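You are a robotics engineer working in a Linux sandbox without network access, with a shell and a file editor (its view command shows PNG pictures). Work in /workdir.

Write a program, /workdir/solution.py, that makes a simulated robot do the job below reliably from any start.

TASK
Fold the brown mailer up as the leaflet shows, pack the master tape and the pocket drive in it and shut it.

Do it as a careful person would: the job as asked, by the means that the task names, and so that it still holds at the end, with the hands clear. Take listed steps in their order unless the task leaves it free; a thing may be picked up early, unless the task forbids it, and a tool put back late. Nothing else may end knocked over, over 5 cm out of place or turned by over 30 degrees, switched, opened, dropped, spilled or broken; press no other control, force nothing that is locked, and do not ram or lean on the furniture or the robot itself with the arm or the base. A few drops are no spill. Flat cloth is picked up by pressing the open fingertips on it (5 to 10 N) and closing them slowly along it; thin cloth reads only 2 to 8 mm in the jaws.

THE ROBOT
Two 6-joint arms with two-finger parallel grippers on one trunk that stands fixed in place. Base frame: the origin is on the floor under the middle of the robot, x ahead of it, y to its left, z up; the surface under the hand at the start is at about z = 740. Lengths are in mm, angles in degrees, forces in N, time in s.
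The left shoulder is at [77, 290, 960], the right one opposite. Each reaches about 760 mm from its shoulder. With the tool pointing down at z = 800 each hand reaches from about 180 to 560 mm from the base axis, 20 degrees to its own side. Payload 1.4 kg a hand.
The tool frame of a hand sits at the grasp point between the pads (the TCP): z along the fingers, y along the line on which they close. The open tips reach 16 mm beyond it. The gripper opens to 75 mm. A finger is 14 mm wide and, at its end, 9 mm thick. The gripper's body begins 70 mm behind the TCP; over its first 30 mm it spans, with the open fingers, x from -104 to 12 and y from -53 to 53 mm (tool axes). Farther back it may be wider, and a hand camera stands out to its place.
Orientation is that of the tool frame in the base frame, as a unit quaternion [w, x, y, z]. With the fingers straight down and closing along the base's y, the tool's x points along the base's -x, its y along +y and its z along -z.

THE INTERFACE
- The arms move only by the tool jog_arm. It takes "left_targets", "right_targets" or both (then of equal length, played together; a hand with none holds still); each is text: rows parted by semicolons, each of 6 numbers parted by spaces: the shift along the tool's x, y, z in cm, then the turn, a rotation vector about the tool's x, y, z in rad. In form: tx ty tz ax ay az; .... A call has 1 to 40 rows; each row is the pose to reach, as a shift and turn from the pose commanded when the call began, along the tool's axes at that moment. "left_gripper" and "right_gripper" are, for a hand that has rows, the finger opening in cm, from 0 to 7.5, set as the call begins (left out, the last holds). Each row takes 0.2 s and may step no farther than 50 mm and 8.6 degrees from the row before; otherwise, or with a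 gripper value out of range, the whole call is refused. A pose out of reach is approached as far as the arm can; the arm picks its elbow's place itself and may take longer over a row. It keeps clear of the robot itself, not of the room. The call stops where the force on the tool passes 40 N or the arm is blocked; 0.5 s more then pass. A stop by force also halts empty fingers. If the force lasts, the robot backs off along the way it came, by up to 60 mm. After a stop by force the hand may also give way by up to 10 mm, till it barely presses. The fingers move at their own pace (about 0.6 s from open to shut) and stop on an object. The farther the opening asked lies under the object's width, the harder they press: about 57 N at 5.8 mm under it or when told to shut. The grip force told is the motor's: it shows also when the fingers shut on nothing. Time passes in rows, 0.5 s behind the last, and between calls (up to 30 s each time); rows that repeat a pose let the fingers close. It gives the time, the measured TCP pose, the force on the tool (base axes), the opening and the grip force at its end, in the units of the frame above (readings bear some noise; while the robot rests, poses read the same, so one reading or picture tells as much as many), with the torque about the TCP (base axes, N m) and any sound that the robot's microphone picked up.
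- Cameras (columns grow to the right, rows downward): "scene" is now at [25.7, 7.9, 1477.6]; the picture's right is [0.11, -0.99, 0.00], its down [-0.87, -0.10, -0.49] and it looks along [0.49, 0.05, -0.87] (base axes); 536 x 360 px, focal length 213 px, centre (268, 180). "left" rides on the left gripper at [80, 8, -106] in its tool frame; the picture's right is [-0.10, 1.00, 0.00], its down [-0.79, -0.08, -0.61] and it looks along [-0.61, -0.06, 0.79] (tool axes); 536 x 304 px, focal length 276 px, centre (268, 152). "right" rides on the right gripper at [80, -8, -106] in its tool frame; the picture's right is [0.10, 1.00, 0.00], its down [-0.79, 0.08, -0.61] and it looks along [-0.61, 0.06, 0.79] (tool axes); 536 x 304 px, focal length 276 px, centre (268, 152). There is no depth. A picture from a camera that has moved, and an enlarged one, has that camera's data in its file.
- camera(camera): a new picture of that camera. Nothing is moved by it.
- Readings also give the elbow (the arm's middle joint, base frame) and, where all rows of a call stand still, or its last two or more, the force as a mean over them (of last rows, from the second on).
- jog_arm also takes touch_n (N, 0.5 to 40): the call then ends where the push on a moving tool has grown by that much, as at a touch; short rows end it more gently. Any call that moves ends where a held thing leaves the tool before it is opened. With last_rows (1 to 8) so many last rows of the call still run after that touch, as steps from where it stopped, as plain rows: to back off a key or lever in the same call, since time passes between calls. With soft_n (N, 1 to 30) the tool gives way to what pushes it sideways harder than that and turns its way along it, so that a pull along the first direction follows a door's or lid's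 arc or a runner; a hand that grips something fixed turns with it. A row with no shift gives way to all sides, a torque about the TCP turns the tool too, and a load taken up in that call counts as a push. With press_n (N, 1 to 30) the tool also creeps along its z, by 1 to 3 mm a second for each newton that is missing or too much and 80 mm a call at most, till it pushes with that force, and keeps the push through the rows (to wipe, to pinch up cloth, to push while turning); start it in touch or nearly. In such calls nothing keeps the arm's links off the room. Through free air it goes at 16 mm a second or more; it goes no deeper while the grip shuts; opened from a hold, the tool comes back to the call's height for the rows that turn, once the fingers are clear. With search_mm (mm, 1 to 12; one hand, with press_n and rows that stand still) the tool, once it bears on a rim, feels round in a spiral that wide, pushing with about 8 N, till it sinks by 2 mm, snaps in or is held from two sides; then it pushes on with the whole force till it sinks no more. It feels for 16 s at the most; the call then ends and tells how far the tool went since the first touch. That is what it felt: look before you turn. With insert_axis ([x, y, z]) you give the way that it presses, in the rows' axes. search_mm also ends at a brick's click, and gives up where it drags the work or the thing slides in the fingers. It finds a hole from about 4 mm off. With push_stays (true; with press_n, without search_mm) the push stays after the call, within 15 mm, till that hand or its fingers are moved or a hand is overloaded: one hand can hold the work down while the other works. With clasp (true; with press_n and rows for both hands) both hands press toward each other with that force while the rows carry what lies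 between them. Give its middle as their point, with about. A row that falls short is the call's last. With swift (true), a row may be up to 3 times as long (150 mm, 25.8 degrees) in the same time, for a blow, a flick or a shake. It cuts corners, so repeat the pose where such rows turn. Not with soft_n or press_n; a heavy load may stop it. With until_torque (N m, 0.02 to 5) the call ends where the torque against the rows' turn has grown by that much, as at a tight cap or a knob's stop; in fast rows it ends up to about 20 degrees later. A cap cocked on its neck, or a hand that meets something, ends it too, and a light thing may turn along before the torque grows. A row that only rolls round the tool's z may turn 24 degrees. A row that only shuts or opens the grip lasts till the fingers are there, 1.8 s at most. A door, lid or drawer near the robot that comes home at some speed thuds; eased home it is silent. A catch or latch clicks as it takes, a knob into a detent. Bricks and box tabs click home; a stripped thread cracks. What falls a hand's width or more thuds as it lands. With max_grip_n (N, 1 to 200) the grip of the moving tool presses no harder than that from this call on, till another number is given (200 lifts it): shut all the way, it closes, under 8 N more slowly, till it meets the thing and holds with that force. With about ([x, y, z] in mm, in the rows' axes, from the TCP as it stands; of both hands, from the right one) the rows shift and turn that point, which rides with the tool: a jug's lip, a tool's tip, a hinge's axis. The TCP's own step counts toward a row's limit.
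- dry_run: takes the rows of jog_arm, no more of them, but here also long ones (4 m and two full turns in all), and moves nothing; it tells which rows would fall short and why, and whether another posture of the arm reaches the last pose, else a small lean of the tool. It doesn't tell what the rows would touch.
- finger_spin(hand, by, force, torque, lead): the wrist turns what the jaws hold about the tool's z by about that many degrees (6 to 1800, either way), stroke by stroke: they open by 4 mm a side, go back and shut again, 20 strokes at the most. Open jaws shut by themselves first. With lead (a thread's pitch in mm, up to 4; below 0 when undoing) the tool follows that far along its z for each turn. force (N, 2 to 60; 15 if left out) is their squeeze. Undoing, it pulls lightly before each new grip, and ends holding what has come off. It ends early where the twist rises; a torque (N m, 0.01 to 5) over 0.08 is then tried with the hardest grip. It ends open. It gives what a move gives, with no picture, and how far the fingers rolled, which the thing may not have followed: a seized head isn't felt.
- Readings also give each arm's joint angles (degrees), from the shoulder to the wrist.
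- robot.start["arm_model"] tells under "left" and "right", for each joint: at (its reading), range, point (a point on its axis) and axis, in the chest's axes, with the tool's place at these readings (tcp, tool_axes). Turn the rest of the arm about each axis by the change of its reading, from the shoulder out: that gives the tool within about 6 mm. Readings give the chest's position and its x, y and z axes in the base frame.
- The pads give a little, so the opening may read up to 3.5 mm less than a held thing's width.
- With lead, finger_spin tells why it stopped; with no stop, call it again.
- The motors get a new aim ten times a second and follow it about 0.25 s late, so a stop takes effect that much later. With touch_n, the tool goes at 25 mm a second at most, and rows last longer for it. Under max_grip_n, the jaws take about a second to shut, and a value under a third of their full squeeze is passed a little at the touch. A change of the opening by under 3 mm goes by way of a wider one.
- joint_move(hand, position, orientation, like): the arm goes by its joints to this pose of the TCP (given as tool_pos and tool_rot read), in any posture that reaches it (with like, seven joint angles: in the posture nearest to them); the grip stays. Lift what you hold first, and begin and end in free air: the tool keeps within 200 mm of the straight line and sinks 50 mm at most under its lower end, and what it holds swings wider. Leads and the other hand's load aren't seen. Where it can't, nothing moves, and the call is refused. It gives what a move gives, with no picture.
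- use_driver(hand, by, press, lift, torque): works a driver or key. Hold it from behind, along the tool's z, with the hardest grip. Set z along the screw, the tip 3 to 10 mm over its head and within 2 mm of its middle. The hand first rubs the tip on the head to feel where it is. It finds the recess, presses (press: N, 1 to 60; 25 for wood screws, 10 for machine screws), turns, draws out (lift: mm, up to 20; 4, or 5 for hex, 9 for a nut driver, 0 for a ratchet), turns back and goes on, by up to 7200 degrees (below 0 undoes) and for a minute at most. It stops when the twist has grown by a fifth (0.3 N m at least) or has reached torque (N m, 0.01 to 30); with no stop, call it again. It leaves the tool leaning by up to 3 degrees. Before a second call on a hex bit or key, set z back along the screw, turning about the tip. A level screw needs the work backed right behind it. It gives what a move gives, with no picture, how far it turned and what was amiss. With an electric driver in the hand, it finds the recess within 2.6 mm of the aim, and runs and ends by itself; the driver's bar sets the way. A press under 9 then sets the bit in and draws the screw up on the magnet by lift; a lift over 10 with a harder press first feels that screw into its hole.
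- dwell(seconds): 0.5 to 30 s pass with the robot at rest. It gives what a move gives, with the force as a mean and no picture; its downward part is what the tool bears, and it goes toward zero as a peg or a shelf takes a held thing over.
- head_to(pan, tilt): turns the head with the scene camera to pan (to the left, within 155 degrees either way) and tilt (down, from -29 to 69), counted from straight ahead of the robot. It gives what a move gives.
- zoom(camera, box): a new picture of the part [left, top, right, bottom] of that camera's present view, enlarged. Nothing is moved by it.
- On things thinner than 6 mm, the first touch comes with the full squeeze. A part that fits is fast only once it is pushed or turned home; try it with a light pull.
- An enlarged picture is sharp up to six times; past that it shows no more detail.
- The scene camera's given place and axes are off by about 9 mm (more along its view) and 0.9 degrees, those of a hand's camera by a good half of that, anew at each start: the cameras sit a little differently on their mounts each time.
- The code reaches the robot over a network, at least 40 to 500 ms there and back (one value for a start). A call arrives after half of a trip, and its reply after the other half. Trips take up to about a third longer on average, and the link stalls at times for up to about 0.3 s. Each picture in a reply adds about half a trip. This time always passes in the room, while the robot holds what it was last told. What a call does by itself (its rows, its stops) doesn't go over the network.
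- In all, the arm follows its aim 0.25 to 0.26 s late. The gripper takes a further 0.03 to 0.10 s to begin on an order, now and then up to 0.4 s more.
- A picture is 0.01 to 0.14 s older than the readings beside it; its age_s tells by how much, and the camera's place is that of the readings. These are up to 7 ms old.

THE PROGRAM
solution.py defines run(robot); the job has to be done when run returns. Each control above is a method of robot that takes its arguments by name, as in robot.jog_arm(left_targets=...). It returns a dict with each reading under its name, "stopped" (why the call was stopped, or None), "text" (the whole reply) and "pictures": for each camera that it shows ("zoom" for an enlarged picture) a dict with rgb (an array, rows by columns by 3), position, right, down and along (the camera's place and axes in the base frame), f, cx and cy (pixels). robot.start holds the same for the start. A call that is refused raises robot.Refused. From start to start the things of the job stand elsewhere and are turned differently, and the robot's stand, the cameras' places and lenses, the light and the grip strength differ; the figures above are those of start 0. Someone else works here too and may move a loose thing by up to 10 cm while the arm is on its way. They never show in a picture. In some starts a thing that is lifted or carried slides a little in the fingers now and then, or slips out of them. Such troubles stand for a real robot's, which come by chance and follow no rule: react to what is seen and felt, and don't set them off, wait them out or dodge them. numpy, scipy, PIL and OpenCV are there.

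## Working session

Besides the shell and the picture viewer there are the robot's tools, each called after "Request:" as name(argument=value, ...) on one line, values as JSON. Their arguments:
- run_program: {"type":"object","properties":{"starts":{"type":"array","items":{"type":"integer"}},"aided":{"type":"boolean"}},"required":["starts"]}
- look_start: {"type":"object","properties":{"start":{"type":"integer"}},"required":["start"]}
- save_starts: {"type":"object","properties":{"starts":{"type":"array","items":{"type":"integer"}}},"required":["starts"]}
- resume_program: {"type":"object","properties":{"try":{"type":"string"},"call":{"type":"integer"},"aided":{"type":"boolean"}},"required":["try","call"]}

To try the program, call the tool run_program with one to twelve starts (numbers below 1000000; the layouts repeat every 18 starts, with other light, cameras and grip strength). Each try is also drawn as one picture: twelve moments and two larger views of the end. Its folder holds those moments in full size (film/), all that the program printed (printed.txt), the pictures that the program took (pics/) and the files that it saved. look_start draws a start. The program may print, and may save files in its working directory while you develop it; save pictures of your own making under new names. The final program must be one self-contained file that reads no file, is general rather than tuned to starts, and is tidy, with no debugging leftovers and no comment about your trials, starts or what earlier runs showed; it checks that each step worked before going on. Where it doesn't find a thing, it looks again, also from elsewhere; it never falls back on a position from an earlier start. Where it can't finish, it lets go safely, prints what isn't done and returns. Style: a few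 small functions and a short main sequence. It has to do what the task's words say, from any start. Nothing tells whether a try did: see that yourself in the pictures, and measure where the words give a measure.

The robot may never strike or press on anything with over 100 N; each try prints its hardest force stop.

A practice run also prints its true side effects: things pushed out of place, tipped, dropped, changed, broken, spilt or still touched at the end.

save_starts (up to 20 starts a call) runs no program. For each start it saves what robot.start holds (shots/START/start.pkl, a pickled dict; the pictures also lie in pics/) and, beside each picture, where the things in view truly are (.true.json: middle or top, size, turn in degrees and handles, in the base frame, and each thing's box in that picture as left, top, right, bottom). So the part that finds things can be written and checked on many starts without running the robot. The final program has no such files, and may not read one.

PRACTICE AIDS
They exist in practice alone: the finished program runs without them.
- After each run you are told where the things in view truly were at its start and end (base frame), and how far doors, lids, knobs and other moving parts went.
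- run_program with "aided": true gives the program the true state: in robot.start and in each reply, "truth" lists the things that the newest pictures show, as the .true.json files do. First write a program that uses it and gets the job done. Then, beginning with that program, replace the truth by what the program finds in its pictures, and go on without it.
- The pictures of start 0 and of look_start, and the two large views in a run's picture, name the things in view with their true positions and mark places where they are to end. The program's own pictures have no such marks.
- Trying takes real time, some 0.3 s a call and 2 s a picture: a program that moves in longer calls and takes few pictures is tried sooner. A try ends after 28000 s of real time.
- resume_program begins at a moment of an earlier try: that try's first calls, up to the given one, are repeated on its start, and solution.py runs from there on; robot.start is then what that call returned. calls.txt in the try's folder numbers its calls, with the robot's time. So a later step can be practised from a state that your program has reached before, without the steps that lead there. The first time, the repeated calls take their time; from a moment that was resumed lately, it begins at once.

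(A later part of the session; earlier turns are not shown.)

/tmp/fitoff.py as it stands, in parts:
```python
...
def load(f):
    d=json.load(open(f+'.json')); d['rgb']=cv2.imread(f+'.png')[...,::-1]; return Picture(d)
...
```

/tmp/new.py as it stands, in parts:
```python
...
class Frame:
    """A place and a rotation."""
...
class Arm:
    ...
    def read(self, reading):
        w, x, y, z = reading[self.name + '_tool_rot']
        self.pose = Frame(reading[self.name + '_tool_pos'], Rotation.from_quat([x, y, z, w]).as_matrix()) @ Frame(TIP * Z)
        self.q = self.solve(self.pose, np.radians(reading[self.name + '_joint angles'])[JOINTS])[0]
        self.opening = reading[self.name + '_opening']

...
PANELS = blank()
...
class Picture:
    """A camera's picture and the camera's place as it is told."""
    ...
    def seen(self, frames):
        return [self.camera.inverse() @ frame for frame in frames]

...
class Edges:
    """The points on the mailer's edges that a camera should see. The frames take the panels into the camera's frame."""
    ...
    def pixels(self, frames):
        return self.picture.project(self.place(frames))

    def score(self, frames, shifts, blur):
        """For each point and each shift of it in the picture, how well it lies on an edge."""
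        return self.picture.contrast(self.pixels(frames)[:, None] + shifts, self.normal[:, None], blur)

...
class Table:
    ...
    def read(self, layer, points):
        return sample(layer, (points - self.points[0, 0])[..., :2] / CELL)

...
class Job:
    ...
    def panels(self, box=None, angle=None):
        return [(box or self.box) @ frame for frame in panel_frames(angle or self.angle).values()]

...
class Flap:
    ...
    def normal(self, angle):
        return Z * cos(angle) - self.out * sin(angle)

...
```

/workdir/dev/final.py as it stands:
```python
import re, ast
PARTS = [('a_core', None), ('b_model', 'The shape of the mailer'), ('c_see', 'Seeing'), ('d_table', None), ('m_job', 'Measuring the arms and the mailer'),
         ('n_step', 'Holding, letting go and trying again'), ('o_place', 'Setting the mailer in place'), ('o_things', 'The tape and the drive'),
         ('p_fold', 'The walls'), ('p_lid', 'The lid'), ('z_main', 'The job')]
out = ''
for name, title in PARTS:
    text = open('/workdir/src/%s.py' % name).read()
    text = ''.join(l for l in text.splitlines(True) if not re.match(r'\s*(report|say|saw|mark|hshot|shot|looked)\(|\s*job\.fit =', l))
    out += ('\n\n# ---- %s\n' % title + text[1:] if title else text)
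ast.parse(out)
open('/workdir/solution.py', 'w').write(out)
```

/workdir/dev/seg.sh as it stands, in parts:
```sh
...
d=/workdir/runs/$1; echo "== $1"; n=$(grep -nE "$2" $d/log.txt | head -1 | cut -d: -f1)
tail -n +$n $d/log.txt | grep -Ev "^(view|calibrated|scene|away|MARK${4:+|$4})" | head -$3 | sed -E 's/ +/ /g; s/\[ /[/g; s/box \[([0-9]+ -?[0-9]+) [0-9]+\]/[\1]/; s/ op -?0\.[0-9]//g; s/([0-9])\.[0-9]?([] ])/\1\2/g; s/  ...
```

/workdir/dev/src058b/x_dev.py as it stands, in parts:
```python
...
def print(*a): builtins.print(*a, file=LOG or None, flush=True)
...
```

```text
truly, at the start (base frame, mm): brown mailer middle [254.0, -24.0, 742.0], turned -53.0 degrees; master tape middle [483.0, -112.0, 748.0], turned -152.0 degrees; brown mailer inside top [257.0, -22.0, 743.0], turned -53.0 degrees; pocket drive middle [316.0, -208.0, 750.0], turned 95.0 degrees; brown mailer right front ear middle [252.0, -155.0, 742.0], turned to -0.0 degrees (shut 90.0, open 0.0); brown mailer back wall middle [319.0, 25.0, 742.0], turned to -0.0 degrees (shut 90.0, open 0.0); brown mailer left back ear middle [256.0, 106.0, 742.0], turned to 0.0 degrees (shut 90.0, open 0.0); brown mailer right wall top middle [343.0, -142.0, 741.0], turned to 0.0 degrees (shut 90.0, open 0.0); brown mailer right outer wall middle [323.0, -115.0, 742.0], turned to -0.0 degrees (shut 90.0, open 0.0); brown mailer right inner wall middle [363.0, -168.0, 741.0], turned to 0.0 degrees (shut 90.0, open 0.0); brown mailer left outer wall middle [185.0, 67.0, 742.0], turned to -0.0 degrees (shut 90.0, open 0.0); brown mailer lid middle [383.0, 74.0, 742.0], turned to 0.0 degrees (shut 90.0, open 0.0); brown mailer left lid wing middle [326.0, 149.0, 742.0], turned to 0.0 degrees (shut 90.0, open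 0.0); brown mailer front wall middle [189.0, -74.0, 742.0], turned to 0.0 degrees (shut 90.0, open 0.0); brown mailer right back ear middle [380.0, -57.0, 742.0], turned to -0.0 degrees (shut 90.0, open 0.0); brown mailer right lid wing middle [440.0, -1.0, 742.0], turned to -0.0 degrees (shut 90.0, open 0.0)
truly, at the end (base frame, mm): brown mailer middle [382.0, 15.0, 741.0], turned -89.0 degrees; master tape middle [389.0, 19.0, 751.0], turned -86.0 degrees; brown mailer left wall top middle [381.0, 96.0, 803.0], turned to 79.5 degrees (shut 90.0, open 0.0); brown mailer left outer wall middle [381.0, 99.0, 772.0], turned to 89.6 degrees (shut 90.0, open 0.0); green plug middle [323.0, 441.0, 746.0], turned -90.0 degrees; brown mailer right wall top middle [384.0, -65.0, 803.0], turned to 80.9 degrees (shut 90.0, open 0.0); brown mailer left inner wall middle [381.0, 92.0, 774.0], turned to 99.7 degrees (shut 90.0, open 0.0); brown mailer left lid wing middle [383.0, 84.0, 778.0], turned to 99.4 degrees (shut 90.0, open 0.0); brown mailer left back ear middle [410.0, 96.0, 770.0], turned to 89.5 degrees (shut 90.0, open 0.0); brown mailer right outer wall middle [384.0, -68.0, 772.0], turned to 89.6 degrees (shut 90.0, open 0.0); brown mailer right inner wall middle [383.0, -61.0, 774.0], turned to 98.4 degrees (shut 90.0, open 0.0); brown mailer right lid wing middle [385.0, -52.0, 778.0], turned to 100.9 degrees (shut 90.0, open 0.0); green plug middle [323.0, 483.0, 746.0], turned -90.0 degrees; green synth lead middle [228.0, 462.0, 743.0]; brown mailer right back ear middle [412.0, -64.0, 770.0], turned to 89.5 degrees (shut 90.0, open 0.0); brown mailer lid middle [383.0, 15.0, 800.0], turned to 91.5 degrees (shut 90.0, open 0.0)
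truly, parts that move: brown mailer right front ear turns from 90 (shut) to 0 (open) degrees: -0 at the start, -19.2 to 170.1 on the way, 89.5 at the end; brown mailer back wall turns from 90 (shut) to 0 (open) degrees: -0 at the start, -0.4 to 91.4 on the way, 91.2 at the end; brown mailer left back ear turns from 90 (shut) to 0 (open) degrees: 0 at the start, 0 to 146.3 on the way, 89.5 at the end; brown mailer right wall top turns from 90 (shut) to 0 (open) degrees: 0 at the start, -0.1 to 97.8 on the way, 80.9 at the end; brown mailer right outer wall turns from 90 (shut) to 0 (open) degrees: -0 at the start, -0.1 to 90.4 on the way, 89.6 at the end; brown mailer right inner wall turns from 90 (shut) to 0 (open) degrees: 0 at the start, -0.1 to 112.2 on the way, 98.4 at the end; brown mailer left outer wall turns from 90 (shut) to 0 (open) degrees: -0 at the start, -0.2 to 90.7 on the way, 89.6 at the end; brown mailer lid turns from 90 (shut) to 0 (open) degrees: 0 at the start, -4.6 to 91.5 on the way, 91.5 at the end

start 1025: the program ran to its end; ended at 975 s after 466 calls; force stops 0; side effects: none; picture: runs/059_start1025/film.png
truly, at the start (base frame, mm): brown mailer middle [397.0, 154.0, 741.0], turned -116.0 degrees; master tape middle [545.0, -265.0, 748.0], turned -12.0 degrees; brown mailer inside top [400.0, 152.0, 743.0], turned -116.0 degrees; pocket drive middle [508.0, -141.0, 748.0], turned -53.0 degrees; brown mailer right front ear middle [279.0, 98.0, 741.0], turned to -0.0 degrees (shut 90.0, open 0.0); brown mailer front wall middle [324.0, 190.0, 741.0], turned to 0.0 degrees (shut 90.0, open 0.0); brown mailer right outer wall middle [346.0, 52.0, 741.0], turned to -0.0 degrees (shut 90.0, open 0.0); brown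 mailer right wall top middle [331.0, 22.0, 741.0], turned to -0.0 degrees (shut 90.0, open 0.0); brown mailer right inner wall middle [317.0, -8.0, 741.0], turned to -0.0 degrees (shut 90.0, open 0.0); brown mailer right back ear middle [424.0, 27.0, 741.0], turned to 0.0 degrees (shut 90.0, open 0.0); brown mailer back wall middle [470.0, 118.0, 741.0], turned to -0.0 degrees (shut 90.0, open 0.0); brown mailer left front ear middle [370.0, 282.0, 741.0], turned to -0.0 degrees (shut 90.0, open 0.0); brown mailer left outer wall middle [447.0, 256.0, 741.0], turned to -0.0 degrees (shut 90.0, open 0.0); brown mailer right lid wing middle [501.0, -2.0, 741.0], turned to 0.0 degrees (shut 90.0, open 0.0); brown mailer left back ear middle [514.0, 210.0, 741.0], turned to 0.0 degrees (shut 90.0, open 0.0); brown mailer left wall top middle [462.0, 287.0, 741.0], turned to -0.0 degrees (shut 90.0, open 0.0)
truly, at the end (base frame, mm): brown mailer middle [283.0, -38.0, 741.0], turned -96.0 degrees; master tape middle [290.0, -29.0, 751.0], turned 87.0 degrees; brown mailer right lid wing middle [276.0, -105.0, 824.0], turned to 101.9 degrees (shut 90.0, open 0.0); brown mailer right wall top middle [275.0, -118.0, 803.0], turned to 80.5 degrees (shut 90.0, open 0.0); brown mailer right back ear middle [303.0, -121.0, 770.0], turned to 89.5 degrees (shut 90.0, open 0.0); brown mailer right outer wall middle [275.0, -121.0, 772.0], turned to 89.6 degrees (shut 90.0, open 0.0); brown mailer right inner wall middle [276.0, -114.0, 774.0], turned to 98.7 degrees (shut 90.0, open 0.0); brown mailer right front ear middle [242.0, -115.0, 773.0], turned to 89.9 degrees (shut 90.0, open 0.0); brown mailer lid middle [299.0, -40.0, 839.0], turned to 42.5 degrees (shut 90.0,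 open 0.0); brown mailer tuck flap middle [239.0, -34.0, 866.0], turned to 63.8 degrees (shut 90.0, open 0.0); brown mailer left wall top middle [291.0, 41.0, 803.0], turned to 80.6 degrees (shut 90.0, open 0.0); brown mailer left lid wing middle [289.0, 29.0, 824.0], turned to 101.8 degrees (shut 90.0, open 0.0); brown mailer back wall middle [334.0, -43.0, 772.0], turned to 91.3 degrees (shut 90.0, open 0.0); brown mailer left outer wall middle [291.0, 45.0, 772.0], turned to 89.6 degrees (shut 90.0, open 0.0); brown mailer left front ear middle [258.0, 44.0, 773.0], turned to 89.9 degrees (shut 90.0, open 0.0); brown mailer left inner wall middle [290.0, 38.0, 774.0], turned to 98.6 degrees (shut 90.0, open 0.0)
truly, parts that move: brown mailer right front ear turns from 90 (shut) to 0 (open) degrees: -0 at the start, -20.6 to 168.5 on the way, 89.9 at the end; brown mailer front wall turns from 90 (shut) to 0 (open) degrees: 0 at the start, 0 to 145.8 on the way, 82.2 at the end; brown mailer right outer wall turns from 90 (shut) to 0 (open) degrees: -0 at the start, -0.1 to 90.4 on the way, 89.6 at the end; brown mailer right wall top turns from 90 (shut) to 0 (open) degrees: -0 at the start, -0.3 to 97.7 on the way, 80.5 at the end; brown mailer right inner wall turns from 90 (shut) to 0 (open) degrees: -0 at the start, -0 to 112 on the way, 98.7 at the end; brown mailer right back ear turns from 90 (shut) to 0 (open) degrees: 0 at the start, -0.5 to 146.3 on the way, 89.5 at the end; brown mailer back wall turns from 90 (shut) to 0 (open) degrees: -0 at the start, -0 to 91.4 on the way, 91.3 at the end; brown mailer left front ear turns from 90 (shut) to 0 (open) degrees: -0 at the start, -20.6 to 169 on the way, 89.9 at the end

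start 1027: the program ran to its end; ended at 1239 s after 538 calls; force stops 0; side effects: none; picture: runs/059_start1027/film.png
truly, at the start (base frame, mm): brown mailer middle [296.0, 113.0, 742.0], turned 178.0 degrees; master tape middle [210.0, -247.0, 748.0], turned 146.0 degrees; brown mailer inside top [296.0, 109.0, 743.0], turned 178.0 degrees; pocket drive middle [340.0, -332.0, 748.0], turned -95.0 degrees; green plug middle [323.0, 441.0, 746.0], turned -90.0 degrees; green plug middle [323.0, 483.0, 746.0], turned -90.0 degrees; green synth lead middle [228.0, 462.0, 743.0]; brown mailer tuck flap middle [287.0, -126.0, 742.0], turned to 0.0 degrees (shut 90.0, open 0.0); red plug middle [323.0, 530.0, 746.0], turned -90.0 degrees; red synth lead middle [228.0, 551.0, 743.0]; red plug middle [323.0, 572.0, 746.0], turned -90.0 degrees; brown mailer left lid wing middle [384.0, -53.0, 742.0], turned to -0.0 degrees (shut 90.0, open 0.0); brown mailer lid middle [290.0, -49.0, 742.0], turned to -0.0 degrees (shut 90.0, open 0.0); white plug middle [324.0, 619.0, 746.0], turned -90.0 degrees; brown mailer right lid wing middle [196.0, -46.0, 742.0], turned to 0.0 degrees (shut 90.0, open 0.0); brown mailer front wall middle [299.0, 195.0, 742.0], turned to -0.0 degrees (shut 90.0, open 0.0)
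truly, at the end (base frame, mm): brown mailer middle [295.0, -41.0, 741.0], turned -101.0 degrees; brown mailer inside top [299.0, -42.0, 743.0], turned -101.0 degrees; brown mailer right lid wing middle [280.0, -107.0, 819.0], turned to 101.8 degrees (shut 90.0, open 0.0); brown mailer right wall top middle [280.0, -120.0, 803.0], turned to 80.4 degrees (shut 90.0, open 0.0); brown mailer right back ear middle [308.0, -125.0, 770.0], turned to 89.5 degrees (shut 90.0, open 0.0); brown mailer right outer wall middle [279.0, -123.0, 772.0], turned to 89.6 degrees (shut 90.0, open 0.0); brown mailer right inner wall middle [281.0, -116.0, 774.0], turned to 98.8 degrees (shut 90.0, open 0.0); brown mailer right front ear middle [247.0, -113.0, 773.0], turned to 89.8 degrees (shut 90.0, open 0.0); brown mailer lid middle [307.0, -43.0, 835.0], turned to 47.7 degrees (shut 90.0, open 0.0); green plug middle [323.0, 441.0, 746.0], turned -90.0 degrees; brown mailer tuck flap middle [245.0, -31.0, 860.0], turned to 57.7 degrees (shut 90.0, open 0.0); brown mailer left wall top middle [310.0, 38.0, 803.0], turned to 80.0 degrees (shut 90.0, open 0.0); brown mailer left lid wing middle [306.0, 27.0, 819.0], turned to 99.6 degrees (shut 90.0, open 0.0); brown mailer back wall middle [345.0, -50.0, 772.0], turned to 91.3 degrees (shut 90.0, open 0.0); green plug middle [323.0, 483.0, 746.0], turned -90.0 degrees; green synth lead middle [228.0, 462.0, 743.0]
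truly, parts that move: brown mailer tuck flap turns from 90 (shut) to 0 (open) degrees: 0 at the start, -4 to 123.3 on the way, 57.7 at the end; brown mailer left lid wing turns from 90 (shut) to 0 (open) degrees: -0 at the start, -26 to 169.5 on the way, 99.6 at the end; brown mailer lid turns from 90 (shut) to 0 (open) degrees: -0 at the start, -4.1 to 80.5 on the way, 47.7 at the end; brown mailer right lid wing turns from 90 (shut) to 0 (open) degrees: 0 at the start, -0.1 to 172 on the way, 101.8 at the end; brown mailer front wall turns from 90 (shut) to 0 (open) degrees: -0 at the start, -0 to 144.9 on the way, 82.2 at the end; brown mailer left front ear turns from 90 (shut) to 0 (open) degrees: -0 at the start, -18.5 to 168.8 on the way, 89.8 at the end; brown mailer right front ear turns from 90 (shut) to 0 (open) degrees: -0 at the start, -18.5 to 168.7 on the way, 89.8 at the end; brown mailer left outer wall turns from 90 (shut) to 0 (open) degrees: -0 at the start, -0 to 90.4 on the way, 89.6 at the end

start 1028: the program ran to its end; ended at 1053 s after 426 calls; force stops 0; side effects: none; picture: runs/059_start1028/film.png
truly, at the start (base frame, mm): brown mailer middle [425.0, 170.0, 742.0], turned -146.0 degrees; master tape middle [354.0, -300.0, 748.0], turned 8.0 degrees; brown mailer inside top [427.0, 167.0, 743.0], turned -146.0 degrees; pocket drive middle [643.0, -224.0, 748.0], turned -132.0 degrees; brown mailer right front ear middle [295.0, 180.0, 742.0], turned to -0.0 degrees (shut 90.0, open 0.0); brown mailer front wall middle [379.0, 238.0, 742.0], turned to -0.0 degrees (shut 90.0, open 0.0); brown mailer right outer wall middle [330.0, 107.0, 742.0], turned to -0.0 degrees (shut 90.0, open 0.0); brown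 mailer right wall top middle [302.0, 88.0, 742.0], turned to -0.0 degrees (shut 90.0, open 0.0); brown mailer right inner wall middle [274.0, 70.0, 742.0], turned to -0.0 degrees (shut 90.0, open 0.0); brown mailer right back ear middle [384.0, 47.0, 742.0], turned to -0.0 degrees (shut 90.0, open 0.0); brown mailer back wall middle [470.0, 102.0, 742.0], turned to -0.1 degrees (shut 90.0, open 0.0); brown mailer left front ear middle [465.0, 294.0, 742.0], turned to -0.0 degrees (shut 90.0, open 0.0); brown mailer right lid wing middle [437.0, -17.0, 742.0], turned to -0.0 degrees (shut 90.0, open 0.0); brown mailer left outer wall middle [519.0, 234.0, 742.0], turned to -0.0 degrees (shut 90.0, open 0.0); brown mailer left back ear middle [555.0, 160.0, 742.0], turned to -0.0 degrees (shut 90.0, open 0.0); brown mailer left wall top middle [548.0, 253.0, 742.0], turned to -0.0 degrees (shut 90.0, open 0.0)
truly, at the end (base frame, mm): brown mailer middle [385.0, 30.0, 741.0], turned -89.0 degrees; brown mailer inside top [389.0, 30.0, 743.0], turned -89.0 degrees; brown mailer left wall top middle [384.0, 110.0, 803.0], turned to 76.9 degrees (shut 90.0, open 0.0); brown mailer left front ear middle [355.0, 109.0, 771.0], turned to 89.5 degrees (shut 90.0, open 0.0); brown mailer left outer wall middle [384.0, 113.0, 772.0], turned to 89.7 degrees (shut 90.0, open 0.0); brown mailer left inner wall middle [384.0, 106.0, 774.0], turned to 102.2 degrees (shut 90.0, open 0.0); brown mailer left lid wing middle [386.0, 97.0, 778.0], turned to 101.8 degrees (shut 90.0, open 0.0); brown mailer left back ear middle [413.0, 110.0, 770.0], turned to 89.5 degrees (shut 90.0, open 0.0); brown mailer right wall top middle [386.0, -50.0, 803.0], turned to 77.6 degrees (shut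 90.0, open 0.0); green synth lead middle [378.0, 462.0, 743.0]; brown mailer right front ear middle [357.0, -51.0, 771.0], turned to 89.5 degrees (shut 90.0, open 0.0); brown mailer right outer wall middle [386.0, -54.0, 772.0], turned to 89.7 degrees (shut 90.0, open 0.0); brown mailer right inner wall middle [386.0, -47.0, 774.0], turned to 101.6 degrees (shut 90.0, open 0.0); brown mailer lid middle [386.0, 30.0, 800.0], turned to 91.6 degrees (shut 90.0, open 0.0); brown mailer right lid wing middle [387.0, -38.0, 778.0], turned to 102.2 degrees (shut 90.0, open 0.0); brown mailer right back ear middle [415.0, -50.0, 770.0], turned to 89.5 degrees (shut 90.0, open 0.0)
truly, parts that move: brown mailer right front ear turns from 90 (shut) to 0 (open) degrees: -0 at the start, -20.3 to 169.7 on the way, 89.5 at the end; brown mailer front wall turns from 90 (shut) to 0 (open) degrees: -0 at the start, -0 to 145.6 on the way, 89.3 at the end; brown mailer right outer wall turns from 90 (shut) to 0 (open) degrees: -0 at the start, -0.1 to 90.8 on the way, 89.7 at the end; brown mailer right wall top turns from 90 (shut) to 0 (open) degrees: -0 at the start, -0.3 to 88.1 on the way, 77.6 at the end; brown mailer right inner wall turns from 90 (shut) to 0 (open) degrees: -0 at the start, -0 to 112.6 on the way, 101.6 at the end; brown mailer right back ear turns from 90 (shut) to 0 (open) degrees: -0 at the start, -0.9 to 148.2 on the way, 89.5 at the end; brown mailer back wall turns from 90 (shut) to 0 (open) degrees: -0.1 at the start, -0.1 to 91.4 on the way, 91.1 at the end; brown mailer left front ear turns from 90 (shut) to 0 (open) degrees: -0 at the start, -20.3 to 168.9 on the way, 89.5 at the end

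start 1029: the program ran to its end; ended at 1072 s after 511 calls; force stops 0; side effects: none; picture: runs/059_start1029/film.png
truly, at the start (base frame, mm): brown mailer middle [311.0, 96.0, 742.0], turned 54.0 degrees; master tape middle [423.0, -137.0, 748.0], turned -99.0 degrees; brown mailer inside top [308.0, 98.0, 743.0], turned 54.0 degrees; pocket drive middle [607.0, 62.0, 748.0], turned -12.0 degrees; brown mailer back wall middle [245.0, 144.0, 742.0], turned to -0.1 degrees (shut 90.0, open 0.0); brown mailer right back ear middle [306.0, 226.0, 742.0], turned to -0.0 degrees (shut 90.0, open 0.0); brown mailer right outer wall middle [378.0, 187.0, 742.0], turned to -0.0 degrees (shut 90.0, open 0.0); brown mailer right wall top middle [398.0, 215.0, 742.0], turned to -0.0 degrees (shut 90.0, open 0.0); brown mailer right lid wing middle [236.0, 268.0, 742.0], turned to -0.0 degrees (shut 90.0, open 0.0); brown mailer lid middle [180.0, 192.0, 742.0], turned to -0.0 degrees (shut 90.0, open 0.0); brown mailer front wall middle [377.0, 47.0, 742.0], turned to -0.0 degrees (shut 90.0, open 0.0); brown mailer right front ear middle [436.0, 131.0, 742.0], turned to 0.0 degrees (shut 90.0, open 0.0); brown mailer right inner wall middle [418.0, 241.0, 742.0], turned to -0.0 degrees (shut 90.0, open 0.0); brown mailer left back ear middle [185.0, 60.0, 742.0], turned to -0.0 degrees (shut 90.0, open 0.0); brown mailer left outer wall middle [243.0, 4.0, 742.0], turned to -0.0 degrees (shut 90.0, open 0.0); brown mailer left front ear middle [315.0, -35.0, 742.0], turned to -0.0 degrees (shut 90.0, open 0.0)
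truly, at the end (base frame, mm): brown mailer middle [398.0, 11.0, 741.0], turned -89.0 degrees; brown mailer inside top [402.0, 11.0, 743.0], turned -89.0 degrees; brown mailer left wall top middle [397.0, 91.0, 803.0], turned to 78.5 degrees (shut 90.0, open 0.0); brown mailer left outer wall middle [397.0, 95.0, 772.0], turned to 89.7 degrees (shut 90.0, open 0.0); brown mailer left inner wall middle [397.0, 88.0, 774.0], turned to 100.7 degrees (shut 90.0, open 0.0); mailer leaflet middle [460.0, 471.0, 873.0], turned -42.0 degrees; brown mailer right wall top middle [399.0, -69.0, 803.0], turned to 79.9 degrees (shut 90.0, open 0.0); brown mailer left lid wing middle [399.0, 79.0, 778.0], turned to 101.0 degrees (shut 90.0, open 0.0); brown mailer left back ear middle [425.0, 92.0, 770.0], turned to 89.5 degrees (shut 90.0, open 0.0); brown mailer right outer wall middle [399.0, -72.0, 772.0], turned to 89.6 degrees (shut 90.0, open 0.0); brown mailer right inner wall middle [399.0, -65.0, 774.0], turned to 99.3 degrees (shut 90.0, open 0.0); brown mailer right lid wing middle [401.0, -57.0, 778.0], turned to 98.9 degrees (shut 90.0, open 0.0); brown mailer right back ear middle [427.0, -69.0, 770.0], turned to 89.5 degrees (shut 90.0, open 0.0); brown mailer lid middle [399.0, 11.0, 800.0], turned to 92.1 degrees (shut 90.0, open 0.0); brown mailer front wall middle [346.0, 11.0, 772.0], turned to 89.9 degrees (shut 90.0, open 0.0); brown mailer tuck flap middle [349.0, 11.0, 771.0], turned to 87.4 degrees (shut 90.0, open 0.0)
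truly, parts that move: brown mailer back wall turns from 90 (shut) to 0 (open) degrees: -0.1 at the start, -0.1 to 91.4 on the way, 90.5 at the end; brown mailer right back ear turns from 90 (shut) to 0 (open) degrees: -0 at the start, -0.8 to 148 on the way, 89.5 at the end; brown mailer right outer wall turns from 90 (shut) to 0 (open) degrees: -0 at the start, -0.1 to 90.4 on the way, 89.6 at the end; brown mailer right wall top turns from 90 (shut) to 0 (open) degrees: -0 at the start, -0.3 to 96.8 on the way, 79.9 at the end; brown mailer right lid wing turns from 90 (shut) to 0 (open) degrees: -0 at the start, -0.8 to 168.6 on the way, 98.9 at the end; brown mailer lid turns from 90 (shut) to 0 (open) degrees: -0 at the start, -3.9 to 92.2 on the way, 92.1 at the end; brown mailer front wall turns from 90 (shut) to 0 (open) degrees: -0 at the start, -0.1 to 144.6 on the way, 89.9 at the end; brown mailer right front ear turns from 90 (shut) to 0 (open) degrees: 0 at the start, -17.9 to 166.6 on the way, 89.5 at the end

start 1030: the program ran to its end; ended at 1012 s after 466 calls; force stops 0; side effects: none; picture: runs/059_start1030/film.png
truly, at the start (base frame, mm): brown mailer middle [279.0, 92.0, 741.0], turned -73.0 degrees; master tape middle [237.0, -158.0, 748.0], turned -5.0 degrees; brown mailer inside top [283.0, 93.0, 743.0], turned -73.0 degrees; pocket drive middle [297.0, -307.0, 748.0], turned -138.0 degrees; brown mailer back wall middle [358.0, 115.0, 741.0], turned to -0.0 degrees (shut 90.0, open 0.0); brown mailer right back ear middle [386.0, 16.0, 741.0], turned to 0.0 degrees (shut 90.0, open 0.0); brown mailer right outer wall middle [312.0, -18.0, 741.0], turned to -0.0 degrees (shut 90.0, open 0.0); brown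 mailer right wall top middle [322.0, -50.0, 741.0], turned to -0.0 degrees (shut 90.0, open 0.0); brown mailer front wall middle [201.0, 68.0, 741.0], turned to 0.0 degrees (shut 90.0, open 0.0); brown mailer lid middle [435.0, 138.0, 741.0], turned to -0.0 degrees (shut 90.0, open 0.0); brown mailer right front ear middle [232.0, -30.0, 741.0], turned to -0.0 degrees (shut 90.0, open 0.0); brown mailer right lid wing middle [462.0, 48.0, 741.0], turned to 0.0 degrees (shut 90.0, open 0.0); brown mailer left back ear middle [327.0, 213.0, 741.0], turned to 0.0 degrees (shut 90.0, open 0.0); brown mailer left outer wall middle [247.0, 201.0, 741.0], turned to -0.0 degrees (shut 90.0, open 0.0); brown mailer right inner wall middle [331.0, -82.0, 741.0], turned to -0.0 degrees (shut 90.0, open 0.0); brown mailer left lid wing middle [408.0, 228.0, 741.0], turned to 0.0 degrees (shut 90.0, open 0.0)
truly, at the end (base frame, mm): brown mailer middle [381.0, 14.0, 741.0], turned -93.0 degrees; brown mailer inside top [385.0, 14.0, 743.0], turned -93.0 degrees; brown mailer left wall top middle [385.0, 94.0, 803.0], turned to 80.5 degrees (shut 90.0, open 0.0); brown mailer left front ear middle [356.0, 95.0, 771.0], turned to 89.8 degrees (shut 90.0, open 0.0); brown mailer left outer wall middle [385.0, 98.0, 772.0], turned to 89.6 degrees (shut 90.0, open 0.0); brown mailer left inner wall middle [385.0, 90.0, 774.0], turned to 98.7 degrees (shut 90.0, open 0.0); brown mailer right wall top middle [377.0, -66.0, 803.0], turned to 80.7 degrees (shut 90.0, open 0.0); brown mailer left lid wing middle [386.0, 82.0, 778.0], turned to 101.5 degrees (shut 90.0, open 0.0); green plug middle [373.0, 441.0, 746.0], turned -90.0 degrees; brown mailer left back ear middle [413.0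, 93.0, 770.0], turned to 89.5 degrees (shut 90.0, open 0.0); brown mailer right outer wall middle [377.0, -69.0, 772.0], turned to 89.6 degrees (shut 90.0, open 0.0); green synth lead middle [278.0, 462.0, 743.0]; brown mailer right inner wall middle [377.0, -62.0, 774.0], turned to 98.6 degrees (shut 90.0, open 0.0); brown mailer right lid wing middle [379.0, -53.0, 778.0], turned to 102.8 degrees (shut 90.0, open 0.0); brown mailer right back ear middle [406.0, -67.0, 770.0], turned to 89.5 degrees (shut 90.0, open 0.0); green plug middle [373.0, 483.0, 746.0], turned -90.0 degrees
truly, parts that move: brown mailer back wall turns from 90 (shut) to 0 (open) degrees: -0 at the start, -0 to 91.4 on the way, 91.1 at the end; brown mailer right back ear turns from 90 (shut) to 0 (open) degrees: 0 at the start, -0.4 to 149.6 on the way, 89.5 at the end; brown mailer right outer wall turns from 90 (shut) to 0 (open) degrees: -0 at the start, -0.1 to 90.4 on the way, 89.6 at the end; brown mailer right wall top turns from 90 (shut) to 0 (open) degrees: -0 at the start, -0.3 to 97.7 on the way, 80.7 at the end; brown mailer front wall turns from 90 (shut) to 0 (open) degrees: 0 at the start, 0 to 144.4 on the way, 89.3 at the end; brown mailer lid turns from 90 (shut) to 0 (open) degrees: -0 at the start, -4.5 to 91.6 on the way, 91.6 at the end; brown mailer right front ear turns from 90 (shut) to 0 (open) degrees: -0 at the start, -17.3 to 159.8 on the way, 89.5 at the end; brown mailer right lid wing turns from 90 (shut) to 0 (open) degrees: 0 at the start, -5.4 to 172 on the way, 102.8 at the end
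```

```bash
cd /workdir; for d in runs/059_start*; do echo == $d $(grep -E '^(FAILED|GAVE|DONE)|passed its limit' $d/log.txt | cut -c1-50 | sed -E 's/ +#.*//' | tr '\n' ';'); grep '^beside' $d/log.txt | sed -E 's/beside ([0-9]+).* l=([^ ]+).*/\1(\2)/' | tr '\n' ' '; echo; done
```

```text
== runs/059_start1009 DONE;
96(3) 92(14) 16(19) 88(91) 88(92) 
== runs/059_start1013 FAILED test;FAILED a move was stopped;FAILED a move was stopped;FAILED a move was stopped;FAILED a move was stopped;FAILED a move was stopped;FAILED a move was stopped;GAVE UP Failed could not press the lid home;
0(0) 44(41) 48(47) 48(47) 48(47) 48(47) 48(47) 48(47) 48(47) 
== runs/059_start1020 FAILED could not set the mailer straight;FAILED could not set the mailer straight;FAILED test;GAVE UP Failed the mailer is not to be made out;
4(0) 56(38) 52(52) 52(52) 52(52) 
== runs/059_start1021 DONE;
4(0) 92(91) 92(92) 
== runs/059_start1022 FAILED the pocket drive is not in the fingers;DONE;
0(1) 92(91) 92(92) 
== runs/059_start1023 FAILED test;GAVE UP Failed the mailer is not to be made out;
0(0) 44(43) 48(47) 
== runs/059_start1024 DONE;
0(-0) 92(91) 92(92) 
== runs/059_start1025 FAILED test;FAILED the tuck flap does not give way;FAILED a move was stopped;FAILED a move was stopped;FAILED a move was stopped;FAILED a move was stopped;FAILED a move was stopped;GAVE UP Failed could not press the lid home;
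0(-0) 48(39) 48(38) 40(42) 40(42) 40(42) 40(42) 40(42) 40(42) 
== runs/059_start1027 FAILED test;FAILED a move was stopped;FAILED a move was stopped;GAVE UP Failed could not press the lid home;
96(0) 96(-1) 96(14) 16(18) 44(42) 44(46) 48(48) 48(48) 48(48) 
== runs/059_start1028 FAILED the fingers missed the master tape;DONE;
4(-0) 96(91) 92(92) 
== runs/059_start1029 DONE;
0(0) 92(91) 92(92) 
== runs/059_start1030 FAILED the pocket drive is not in the fingers;DONE;
0(0) 96(91) 92(92) 
```

```bash
cd /workdir; sed -n '/^MARK wings/,$p' runs/059_start1013/log.txt | grep -v TEXT | sed -E 's/ +/ /g; s/ llw=[^ ]+ rlw=[^ ]+//; s/(tf=[^ ]+) rfe.*/\1/; s/ t=[0-9]+//' | cut -c1-150 | head -75
```

```text
MARK wings 369
beside 0 #371 box [381 19 741] -91/0 bw=84? l=0 tf=58 R [200.4 -1.6 171.4] F [-0.1 0.3 -0.9] op 75.0
look #373 fit 0.87 box [380.8 22.1 740.9] -91.2 err [-0.2 3.1] -0.2 tilt 0 fw=83(85?) bw=83(84?) tf=56(58)
push 1 #375 box [381 19 741] -91/0 bw=84 l=4 tf=107 R [ 25.1 59.6 150.1] F [-0.7 0.2 -2.5] op 54.0
push 2 #376 box [381 19 741] -91/0 bw=84 l=5 tf=116 R [ 23. 55. 137.4] F [-1.7 1.3 -4.5] op 54.4
straddle #377 box [381 20 743] -91/1 bw=83 l=6 tf=116 R [ 22.3 51.4 139.7] F [-1.6 2. -5.4] op 40.3
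free #378 box [381 20 741] -91/0 bw=83 l=4 tf=116 R [ 22. 49.8 139.4] F [ 0.1 0. -6.7] op 40.2
lid 24 #379 box [381 20 741] -91/0 fw=85 bw=91 l=19 tf=116 R [ 22. 14.2 132. ] F [-0.2 0.6 -6.9] op 38.8
lid 48 #380 box [382 20 741] -91/0 fw=85 bw=91 l=43 tf=116 R [ 22.4 -11.3 110.9] F [-1.7 1.9 -5.5] op 38.5
lid 58 #381 box [383 21 741] -91/0 fw=85 bw=91 l=53 tf=116 R [ 22.2 -17.4 99.2] F [-1.7 1.8 -5. ] op 37.8
lid 70 #382 box [384 21 741] -91/0 fw=85 bw=91 l=65 tf=116 R [ 22.3 -22.7 84.1] F [-2.5 3. -5.2] op 37.3
firm #383 box [381 17 741] -91/0 fw=85 bw=91 l=75 tf=116 R [ 24.9 -30.4 75.2] F [ 0.5 -0.6 -3.4] op 33.5
open #384 box [378 15 741] -93/0 fw=82 bw=91 l=74 tf=103 R [ 26.4 -31.8 73.4] F [ 1.7 -1.4 -2.2] op 47.6
Setback: test
FAILED test #384 box [378 15 741] -93/0 R [ 26.4 -31.8 73.4] F [ 1.7 -1.4 -2.2] op 47.6 L [-246.5 -77.3 188.8] F [-0.4 -0. 0.9] op 51.8
look #387 fit 0.92 box [372.7 -0.3 740.9] -91.4 err [-1.3 2.7] -0.4 tilt 0 fw=81(82?) bw=90(91?) l=45(56?) tf=55(89?)
beside 44 #389 box [374 -3 741] -91/0 bw=91? l=41 tf=73 R [199.3 -1.1 170.5] F [ 0. 0.1 -0.3] op 74.6
look #391 fit 0.91 box [372.8 -0.1 740.9] -91.4 err [-1.2 2.9] -0.4 tilt 0 fw=80(82?) bw=91(91?) l=43(41?) tf=56(73?)
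push 1 #394 box [357 -6 741] -87/0 bw=91 l=56 tf=74 R [ 22.3 -18.6 134.3] F [-1.3 3.8 -3.3] op 53.7
push 2 #395 box [353 -7 741] -85/0 bw=91 l=54 tf=72 R [ 20.9 7.4 119. ] F [-0.4 2. -1.6] op 53.6
straddle #396 box [349 -9 741] -83/0 bw=91 l=46 tf=72 R [ 22.1 13.4 120.3] F [ 0.1 0.6 -0.7] op 36.5
free #400 box [349 -10 741] -83/0 bw=91 l=52 tf=72 R [ 27.1 4.9 110.2] F [-0.8 0.3 -2.4] op 32.8
lid 24 #400 box [349 -10 741] -83/0 fw=82 bw=91 l=52 tf=72 R [ 27.1 4.9 110.2] F [-0.8 0.3 -2.4] op 32.8
lid 48 #400 box [349 -10 741] -83/0 fw=82 bw=91 l=52 tf=72 R [ 27.1 4.9 110.2] F [-0.8 0.3 -2.4] op 32.8
lid 58 #401 box [349 -10 741] -83/0 fw=82 bw=91 l=63 tf=72 R [ 27.3 -2.5 103.2] F [-0.6 0.9 -2. ] op 32.8
lid 70 #402 box [349 -10 741] -83/0 fw=82 bw=91 l=76 tf=68 R [ 28. -11.4 95.1] F [-3.6 3. -4.6] op 32.8
firm #403 box [348 -11 741] -83/0 fw=82 bw=91 l=79 tf=60 R [ 28.6 -13.1 91.9] F [ 1.1 -1.2 -3.4] op 32.7
open #404 box [328 -14 741] -87/0 fw=82 bw=91 l=80 tf=54 R [ 30.4 -24.9 88.4] F [ 1.3 -1.8 -0.8] op 47.4
home #406 box [300 -28 741] -94/0 fw=82 bw=91 l=76 tf=58 R [ 45.3 -49.6 73.2] F [ 0.1 -0.5 -2.9] op 47.9
tucked #407 box [298 -28 741] -95/0 fw=82 bw=91 l=47 tf=58 R [ 45.3 -50.7 140.6] F [0.8 0. 1.3] op 47.9
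look #410 fit 0.24 box [352.1 -19.5 740.9] -91.7 err [54.1 8.5] 3.3 tilt 0 fw=81(82?) bw=91(91?) l=35(47) tf=88(58)
look #410 fit 0.18 box [359. -20.9 740.9] -92.4 err [61. 7.1] 2.6 tilt 0 fw=81(82?) bw=92(91?) l=36(47) tf=88(58)
look #410 fit 0.15 box [367.5 -21.5 740.9] -91.3 err [69.5 6.5] 3.7 tilt 0 fw=79(82?) bw=90(91?) l=35(47) tf=88(58)
look #411 fit 0.91 box [296.2 -26.1 740.9] -94.8 err [-1.8 1.9] 0.2 tilt 0 fw=80(82?) bw=91(91?) l=52(47) tf=84(58)
beside 48 #413 box [298 -28 741] -95/0 bw=91 l=47 tf=58 R [200.3 -0.5 169.8] F [0.1 0. 0.1] op 74.4
look #415 fit 0.82 box [296.1 -27.2 740.9] -94.8 err [-1.9 0.8] 0.2 tilt 0 fw=80(82?) bw=91(91?) l=51(47) tf=81(58)
look #415 fit 0.65 box [296.8 -19.2 740.9] -95.0 err [-1.2 8.8] 0.0 tilt 0 fw=81(82?) bw=91(91?) l=51(47) tf=82(58)
look #415 fit 0.50 box [295.5 -33.8 740.9] -94.8 err [-2.5 -5.8] 0.2 tilt 0 fw=79(82?) bw=91(91?) l=52(47) tf=83(58)
STOPPED stopped in row 11 (right hand): the arm was blocked (forearm on something outside); the commanded pose is now the measured one
Setback: a move was stopped
FAILED a move was stopped #417 box [298 -28 741] -95/0 R [138.9 -34.7 185.3] F [-0. -0. 0.] op 54.4 L [-9.6 62.7 50.7] F [ 0. 0. -0.] op 0.0
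look #422 fit 0.85 box [296.1 -27.1 740.9] -94.8 err [-1.9 0.9] 0.2 tilt 0 fw=79(82?) bw=91(91?) l=51(47) tf=81(58)
beside 48 #424 box [298 -28 741] -95/0 bw=91 l=47 tf=58 R [200.1 -0.3 169.8] F [0.1 0.1 0.1] op 75.0
look #426 fit 0.82 box [296.1 -27.1 740.9] -94.8 err [-1.9 0.9] 0.2 tilt 0 fw=79(82?) bw=91(91?) l=50(47) tf=78(58)
look #426 fit 0.69 box [296.7 -20.1 740.9] -95.0 err [-1.3 7.9] 0.0 tilt 0 fw=79(82?) bw=91(91?) l=50(47) tf=79(58)
look #426 fit 0.50 box [295.4 -34.9 740.9] -94.9 err [-2.6 -6.9] 0.1 tilt 0 fw=79(82?) bw=91(91?) l=50(47) tf=80(58)
STOPPED stopped in row 12 (right hand): the arm was blocked (forearm on something outside); the commanded pose is now the measured one
Setback: a move was stopped
FAILED a move was stopped #428 box [298 -28 741] -95/0 R [146.9 -28.8 165.3] F [-0. -0. -0.] op 54.3 L [-7.5 62. 48.7] F [ 0. 0. -0.] op 0.0
look #433 fit 0.84 box [296.2 -26.8 740.9] -94.8 err [-1.8 1.2] 0.2 tilt 0 fw=81(82?) bw=91(91?) l=49(47) tf=76(58)
look #433 fit 0.66 box [296.9 -20.4 740.9] -95.0 err [-1.1 7.6] 0.0 tilt 0 fw=79(82?) bw=91(91?) l=60(47) tf=77(58)
look #433 fit 0.55 box [308.9 -29.4 740.9] -94.8 err [10.9 -1.4] 0.2 tilt 0 fw=80(82?) bw=92(91?) l=59(47) tf=77(58)
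beside 48 #435 box [298 -28 741] -95/0 bw=91 l=47 tf=58 R [199.8 0.1 170.5] F [-0. 0.1 -0.5] op 75.0
look #437 fit 0.83 box [296. -26.9 740.9] -94.8 err [-2. 1.1] 0.2 tilt 0 fw=79(82?) bw=91(91?) l=49(47) tf=74(58)
look #437 fit 0.71 box [296.6 -20.7 740.9] -94.9 err [-1.4 7.3] 0.1 tilt 0 fw=79(82?) bw=91(91?) l=50(47) tf=76(58)
look #437 fit 0.50 box [295.4 -35.1 740.9] -94.8 err [-2.6 -7.1] 0.2 tilt 0 fw=79(82?) bw=91(91?) l=49(47) tf=76(58)
STOPPED stopped in row 12 (right hand): the arm was blocked (forearm on something outside); the commanded pose is now the measured one
Setback: a move was stopped
FAILED a move was stopped #439 box [298 -28 741] -95/0 R [143. -30.7 163.9] F [-0. -0. -0.] op 54.2 L [-9.8 63.6 49.5] F [ 0. 0. -0.] op 0.0
look #444 fit 0.84 box [296.2 -26.9 740.9] -94.8 err [-1.8 1.1] 0.2 tilt 0 fw=80(82?) bw=91(91?) l=49(47) tf=73(58)
look #444 fit 0.75 box [296.7 -21.3 740.9] -94.9 err [-1.3 6.7] 0.1 tilt 0 fw=79(82?) bw=91(91?) l=49(47) tf=74(58)
look #444 fit 0.54 box [309.1 -29.5 740.9] -94.8 err [11.1 -1.5] 0.2 tilt 0 fw=80(82?) bw=91(91?) l=59(47) tf=73(58)
beside 48 #446 box [298 -28 741] -95/0 bw=91 l=47 tf=58 R [199.3 0.4 171.3] F [-0.2 0.1 -1. ] op 75.3
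look #448 fit 0.84 box [296. -27. 740.9] -94.9 err [-2. 1.] 0.1 tilt 0 fw=79(82?) bw=91(91?) l=49(47) tf=72(58)
STOPPED stopped in row 12 (right hand): the arm was blocked (forearm on something outside); the commanded pose is now the measured one
Setback: a move was stopped
FAILED a move was stopped #450 box [298 -28 741] -95/0 R [134.7 -33.6 190.1] F [0. 0. 0.] op 53.8 L [-8.8 63. 48.1] F [-0. -0. 0.] op 0.0
look #455 fit 0.84 box [296.2 -27. 740.9] -94.8 err [-1.8 1. ] 0.2 tilt 0 fw=81(82?) bw=91(91?) l=48(47) tf=71(58)
look #455 fit 0.67 box [296.9 -20.2 740.9] -94.9 err [-1.1 7.8] 0.1 tilt 0 fw=79(82?) bw=91(91?) l=57(47) tf=70(58)
look #455 fit 0.57 box [308.5 -28.5 740.9] -94.6 err [10.5 -0.5] 0.4 tilt 0 fw=79(82?) bw=93(91?) l=54(47) tf=69(58)
beside 48 #457 box [298 -28 741] -95/0 bw=91 l=47 tf=58 R [200.4 0.4 171.1] F [ 0. 0.2 -1. ] op 75.0
look #459 fit 0.82 box [296.1 -26.9 740.9] -94.8 err [-1.9 1.1] 0.2 tilt 0 fw=82(82?) bw=91(91?) l=48(47) tf=70(58)
look #459 fit 0.71 box [296.6 -21.1 740.9] -94.9 err [-1.4 6.9] 0.1 tilt 0 fw=82(82?) bw=91(91?) l=48(47) tf=71(58)
look #459 fit 0.46 box [295.4 -35.3 740.9] -94.8 err [-2.6 -7.3] 0.2 tilt 0 fw=82(82?) bw=91(91?) l=48(47) tf=70(58)
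STOPPED stopped in row 12 (right hand): the arm was blocked (forearm on something outside); the commanded pose is now the measured one
```

```bash
cd /workdir; cat > dev/w2.py <<'EOF'
import sys,pickle,glob,re,time,json
exec(open(sys.argv[1]).read()); cv2.setNumThreads(1)
def loadp(f):
    rgb,free,p,R,fo,c,bp,bR,ang,T=pickle.load(open(f,'rb'))
    P=Picture(dict(rgb=rgb,right=R[:,0],down=R[:,1],along=R[:,2],position=p,f=fo,cx=c[0]+.5,cy=c[1]+.5)); P.free=np.float32(free); return P,Frame(bp,bR),ang,T
class J(Job):
    def __init__(s,P,box,ang): s.P,s.box,s.angle=P,box,dict(ang)
    def close_up(s,*a): return s.P
if __name__=='__main__' and len(sys.argv)>2:
  ims=[]
  for f in sys.argv[2:]:
    P,box,ang,T=loadp(f); j=J(P,box,{**ang,'lid':T['lid']['now']}); fr=P.seen(j.panels()); im=np.uint8(P.rgb[...,::-1]*(.8+.2*P.free[...,None]))
    im=cv2.resize(im[30:230,150:400],None,fx=2,fy=2,interpolation=cv2.INTER_CUBIC)
    for u,v in Edges(P,fr).pixels(fr)[::2]:
        if 150<u<399 and 30<v<229: im[int(round(2*(v-30)+.5)),int(round(2*(u-150)+.5))]=(0,255,0)
    ims.append(im)
  cv2.imwrite('pics/s.png',np.vstack([np.hstack(ims[i:i+3]) for i in range(0,len(ims),3)]))
EOF
python3 dev/final.py; cp solution.py /tmp/new.py; cp dev/final058.py solution.py; ls runs/059_start{1009,1027,1020,1025,1021}/side*; a=(runs/059_start1009/side*); b=(runs/059_start1027/side*); c=(runs/059_start1020/side*); d=(runs/059_start1021/side*); python3 dev/w2.py /tmp/new.py ${a[0]} ${a[2]} ${a[4]} ${b[0]} ${c[1]} ${d[0]}
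```

```text
runs/059_start1009/side448.pkl
runs/059_start1009/side463.pkl
runs/059_start1009/side478.pkl
runs/059_start1009/side503.pkl
runs/059_start1009/side517.pkl
runs/059_start1020/side511.pkl
runs/059_start1020/side529.pkl
runs/059_start1020/side554.pkl
runs/059_start1020/side577.pkl
runs/059_start1020/side600.pkl
runs/059_start1021/side366.pkl
runs/059_start1021/side387.pkl
runs/059_start1021/side401.pkl
runs/059_start1025/side354.pkl
runs/059_start1025/side372.pkl
runs/059_start1025/side383.pkl
runs/059_start1025/side407.pkl
runs/059_start1025/side418.pkl
runs/059_start1025/side429.pkl
runs/059_start1025/side440.pkl
runs/059_start1025/side451.pkl
runs/059_start1025/side462.pkl
runs/059_start1027/side397.pkl
runs/059_start1027/side412.pkl
runs/059_start1027/side427.pkl
runs/059_start1027/side442.pkl
runs/059_start1027/side464.pkl
runs/059_start1027/side488.pkl
runs/059_start1027/side512.pkl
runs/059_start1027/side523.pkl
runs/059_start1027/side534.pkl
```

View /workdir/pics/s.png

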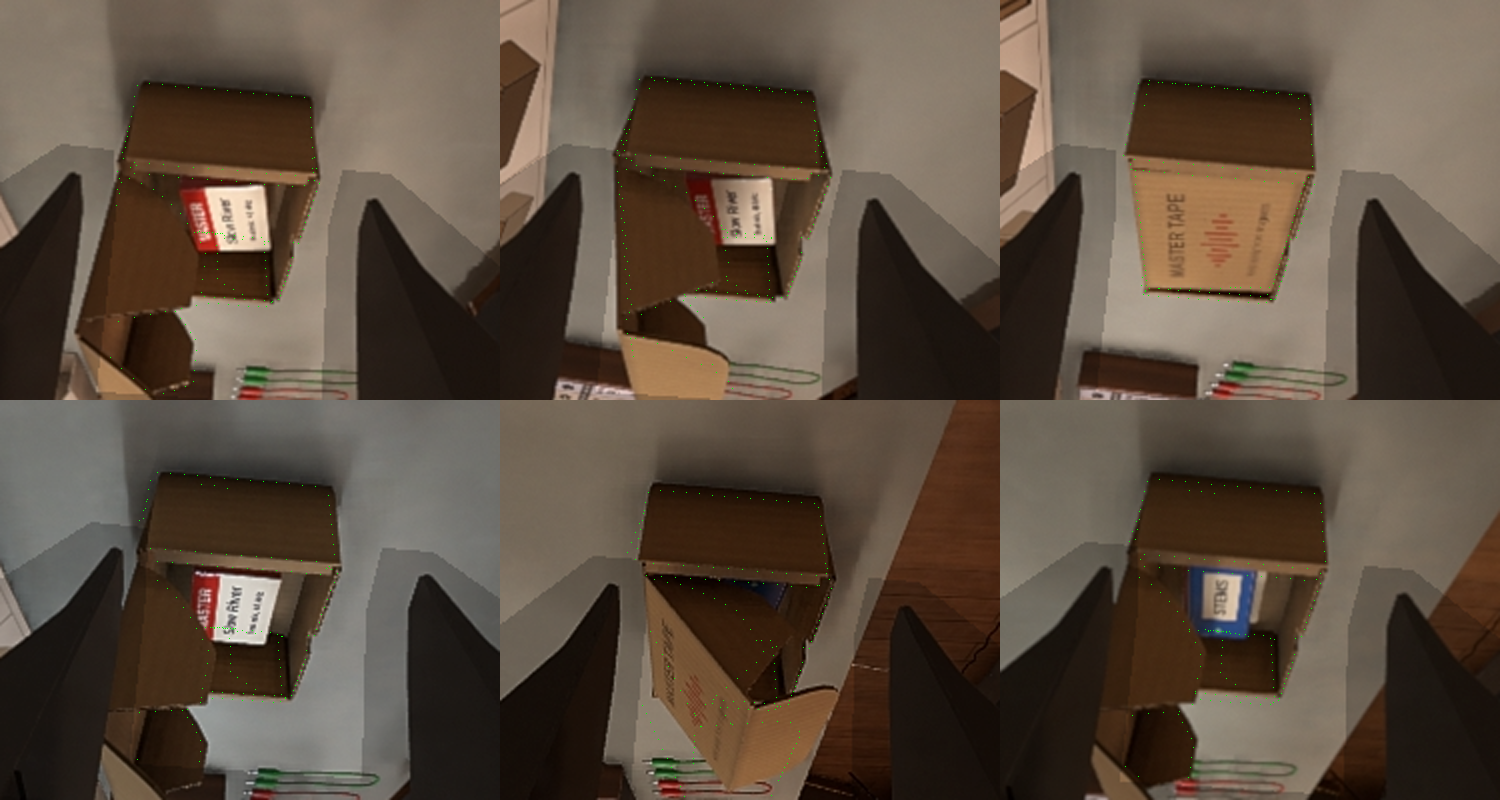

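```bash
cd /workdir; cat > /tmp/t1.py <<'EOF'
import sys; sys.argv=['x','/tmp/new.py']; exec(open('/workdir/dev/w2.py').read())
names=list(PANELS); print(names)
LW=[names.index(n) for n in ('lid','left lid wing','right lid wing')]; TF=[names.index('tuck flap')]
res={}
for f in sorted(glob.glob('/workdir/runs/059*/side*.pkl')):
    P,box,ang,T=loadp(f); j=J(P,box,ang); t=T['lid']['now']; M={}
    for a in range(0,97,4):
        fr=P.seen(j.panels(angle={**ang,'lid':a})); E=Edges(P,fr); s=E.score(fr,np.linspace(-2,2,3)[:,None]*E.normal[:,None],1.2).max(axis=1)
        for key,sel,th in (('lw5',LW,.5),('lw3',LW,.3),('lwt3',LW+TF,.3),('lw2',LW,.2),('all3',list(range(20)),.3)):
            M.setdefault(key,{})[a]=(s-th)[np.isin(E.panel,sel)].sum()
    for k,m in M.items():
        b=max(m,key=m.get); near=max(v for a,v in m.items() if abs(a-t)<=8); far=max(v for a,v in m.items() if abs(a-t)>20)
        res.setdefault(k,[]).append((round(near-far),f[23:-4],round(t),b))
for k,r in res.items(): print(k,sorted(r)[:7], 'maxerr',max(abs(x[2]-x[3]) for x in r))
EOF
python3 /tmp/t1.py
```

```text
['floor', 'front wall', 'back wall', 'lid', 'tuck flap', 'right front ear', 'right back ear', 'right lid wing', 'right outer wall', 'right wall top', 'right inner wall', 'left front ear', 'left back ear', 'left lid wing', 'left outer wall', 'left wall top', 'left inner wall']
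lw5 [(-29, '1020/side529', 38, 56), (-23, '1025/side372', 39, 48), (-23, '1025/side383', 38, 48), (-13, '1009/side463', 14, 4), (3, '1029/side468', 0, 0), (6, '1020/side511', 0, 4), (8, '1024/side371', 0, 0)] maxerr 18
lw3 [(-22, '1020/side529', 38, 56), (-17, '1025/side383', 38, 48), (-9, '1009/side463', 14, 4), (-9, '1025/side372', 39, 48), (0, '1029/side468', 0, 96), (3, '1027/side442', 18, 16), (4, '1027/side412', -1, 4)] maxerr 96
lwt3 [(-17, '1020/side529', 38, 84), (-11, '1009/side463', 14, 4), (-5, '1025/side383', 38, 48), (-4, '1029/side468', 0, 96), (-2, '1020/side511', 0, 96), (2, '1027/side412', -1, 4), (3, '1027/side397', 0, 4)] maxerr 96
lw2 [(-19, '1020/side529', 38, 56), (-14, '1025/side383', 38, 48), (-7, '1009/side463', 14, 4), (-3, '1025/side372', 39, 48), (-2, '1029/side468', 0, 96), (-1, '1027/side412', -1, 96), (0, '1027/side442', 18, 16)] maxerr 97
all3 [(-18, '1009/side463', 14, 92), (-13, '1020/side529', 38, 52), (-5, '1027/side397', 0, 96), (-5, '1027/side412', -1, 96), (0, '1009/side448', 3, 96), (2, '1027/side427', 14, 12), (4, '1029/side468', 0, 4)] maxerr 97
```

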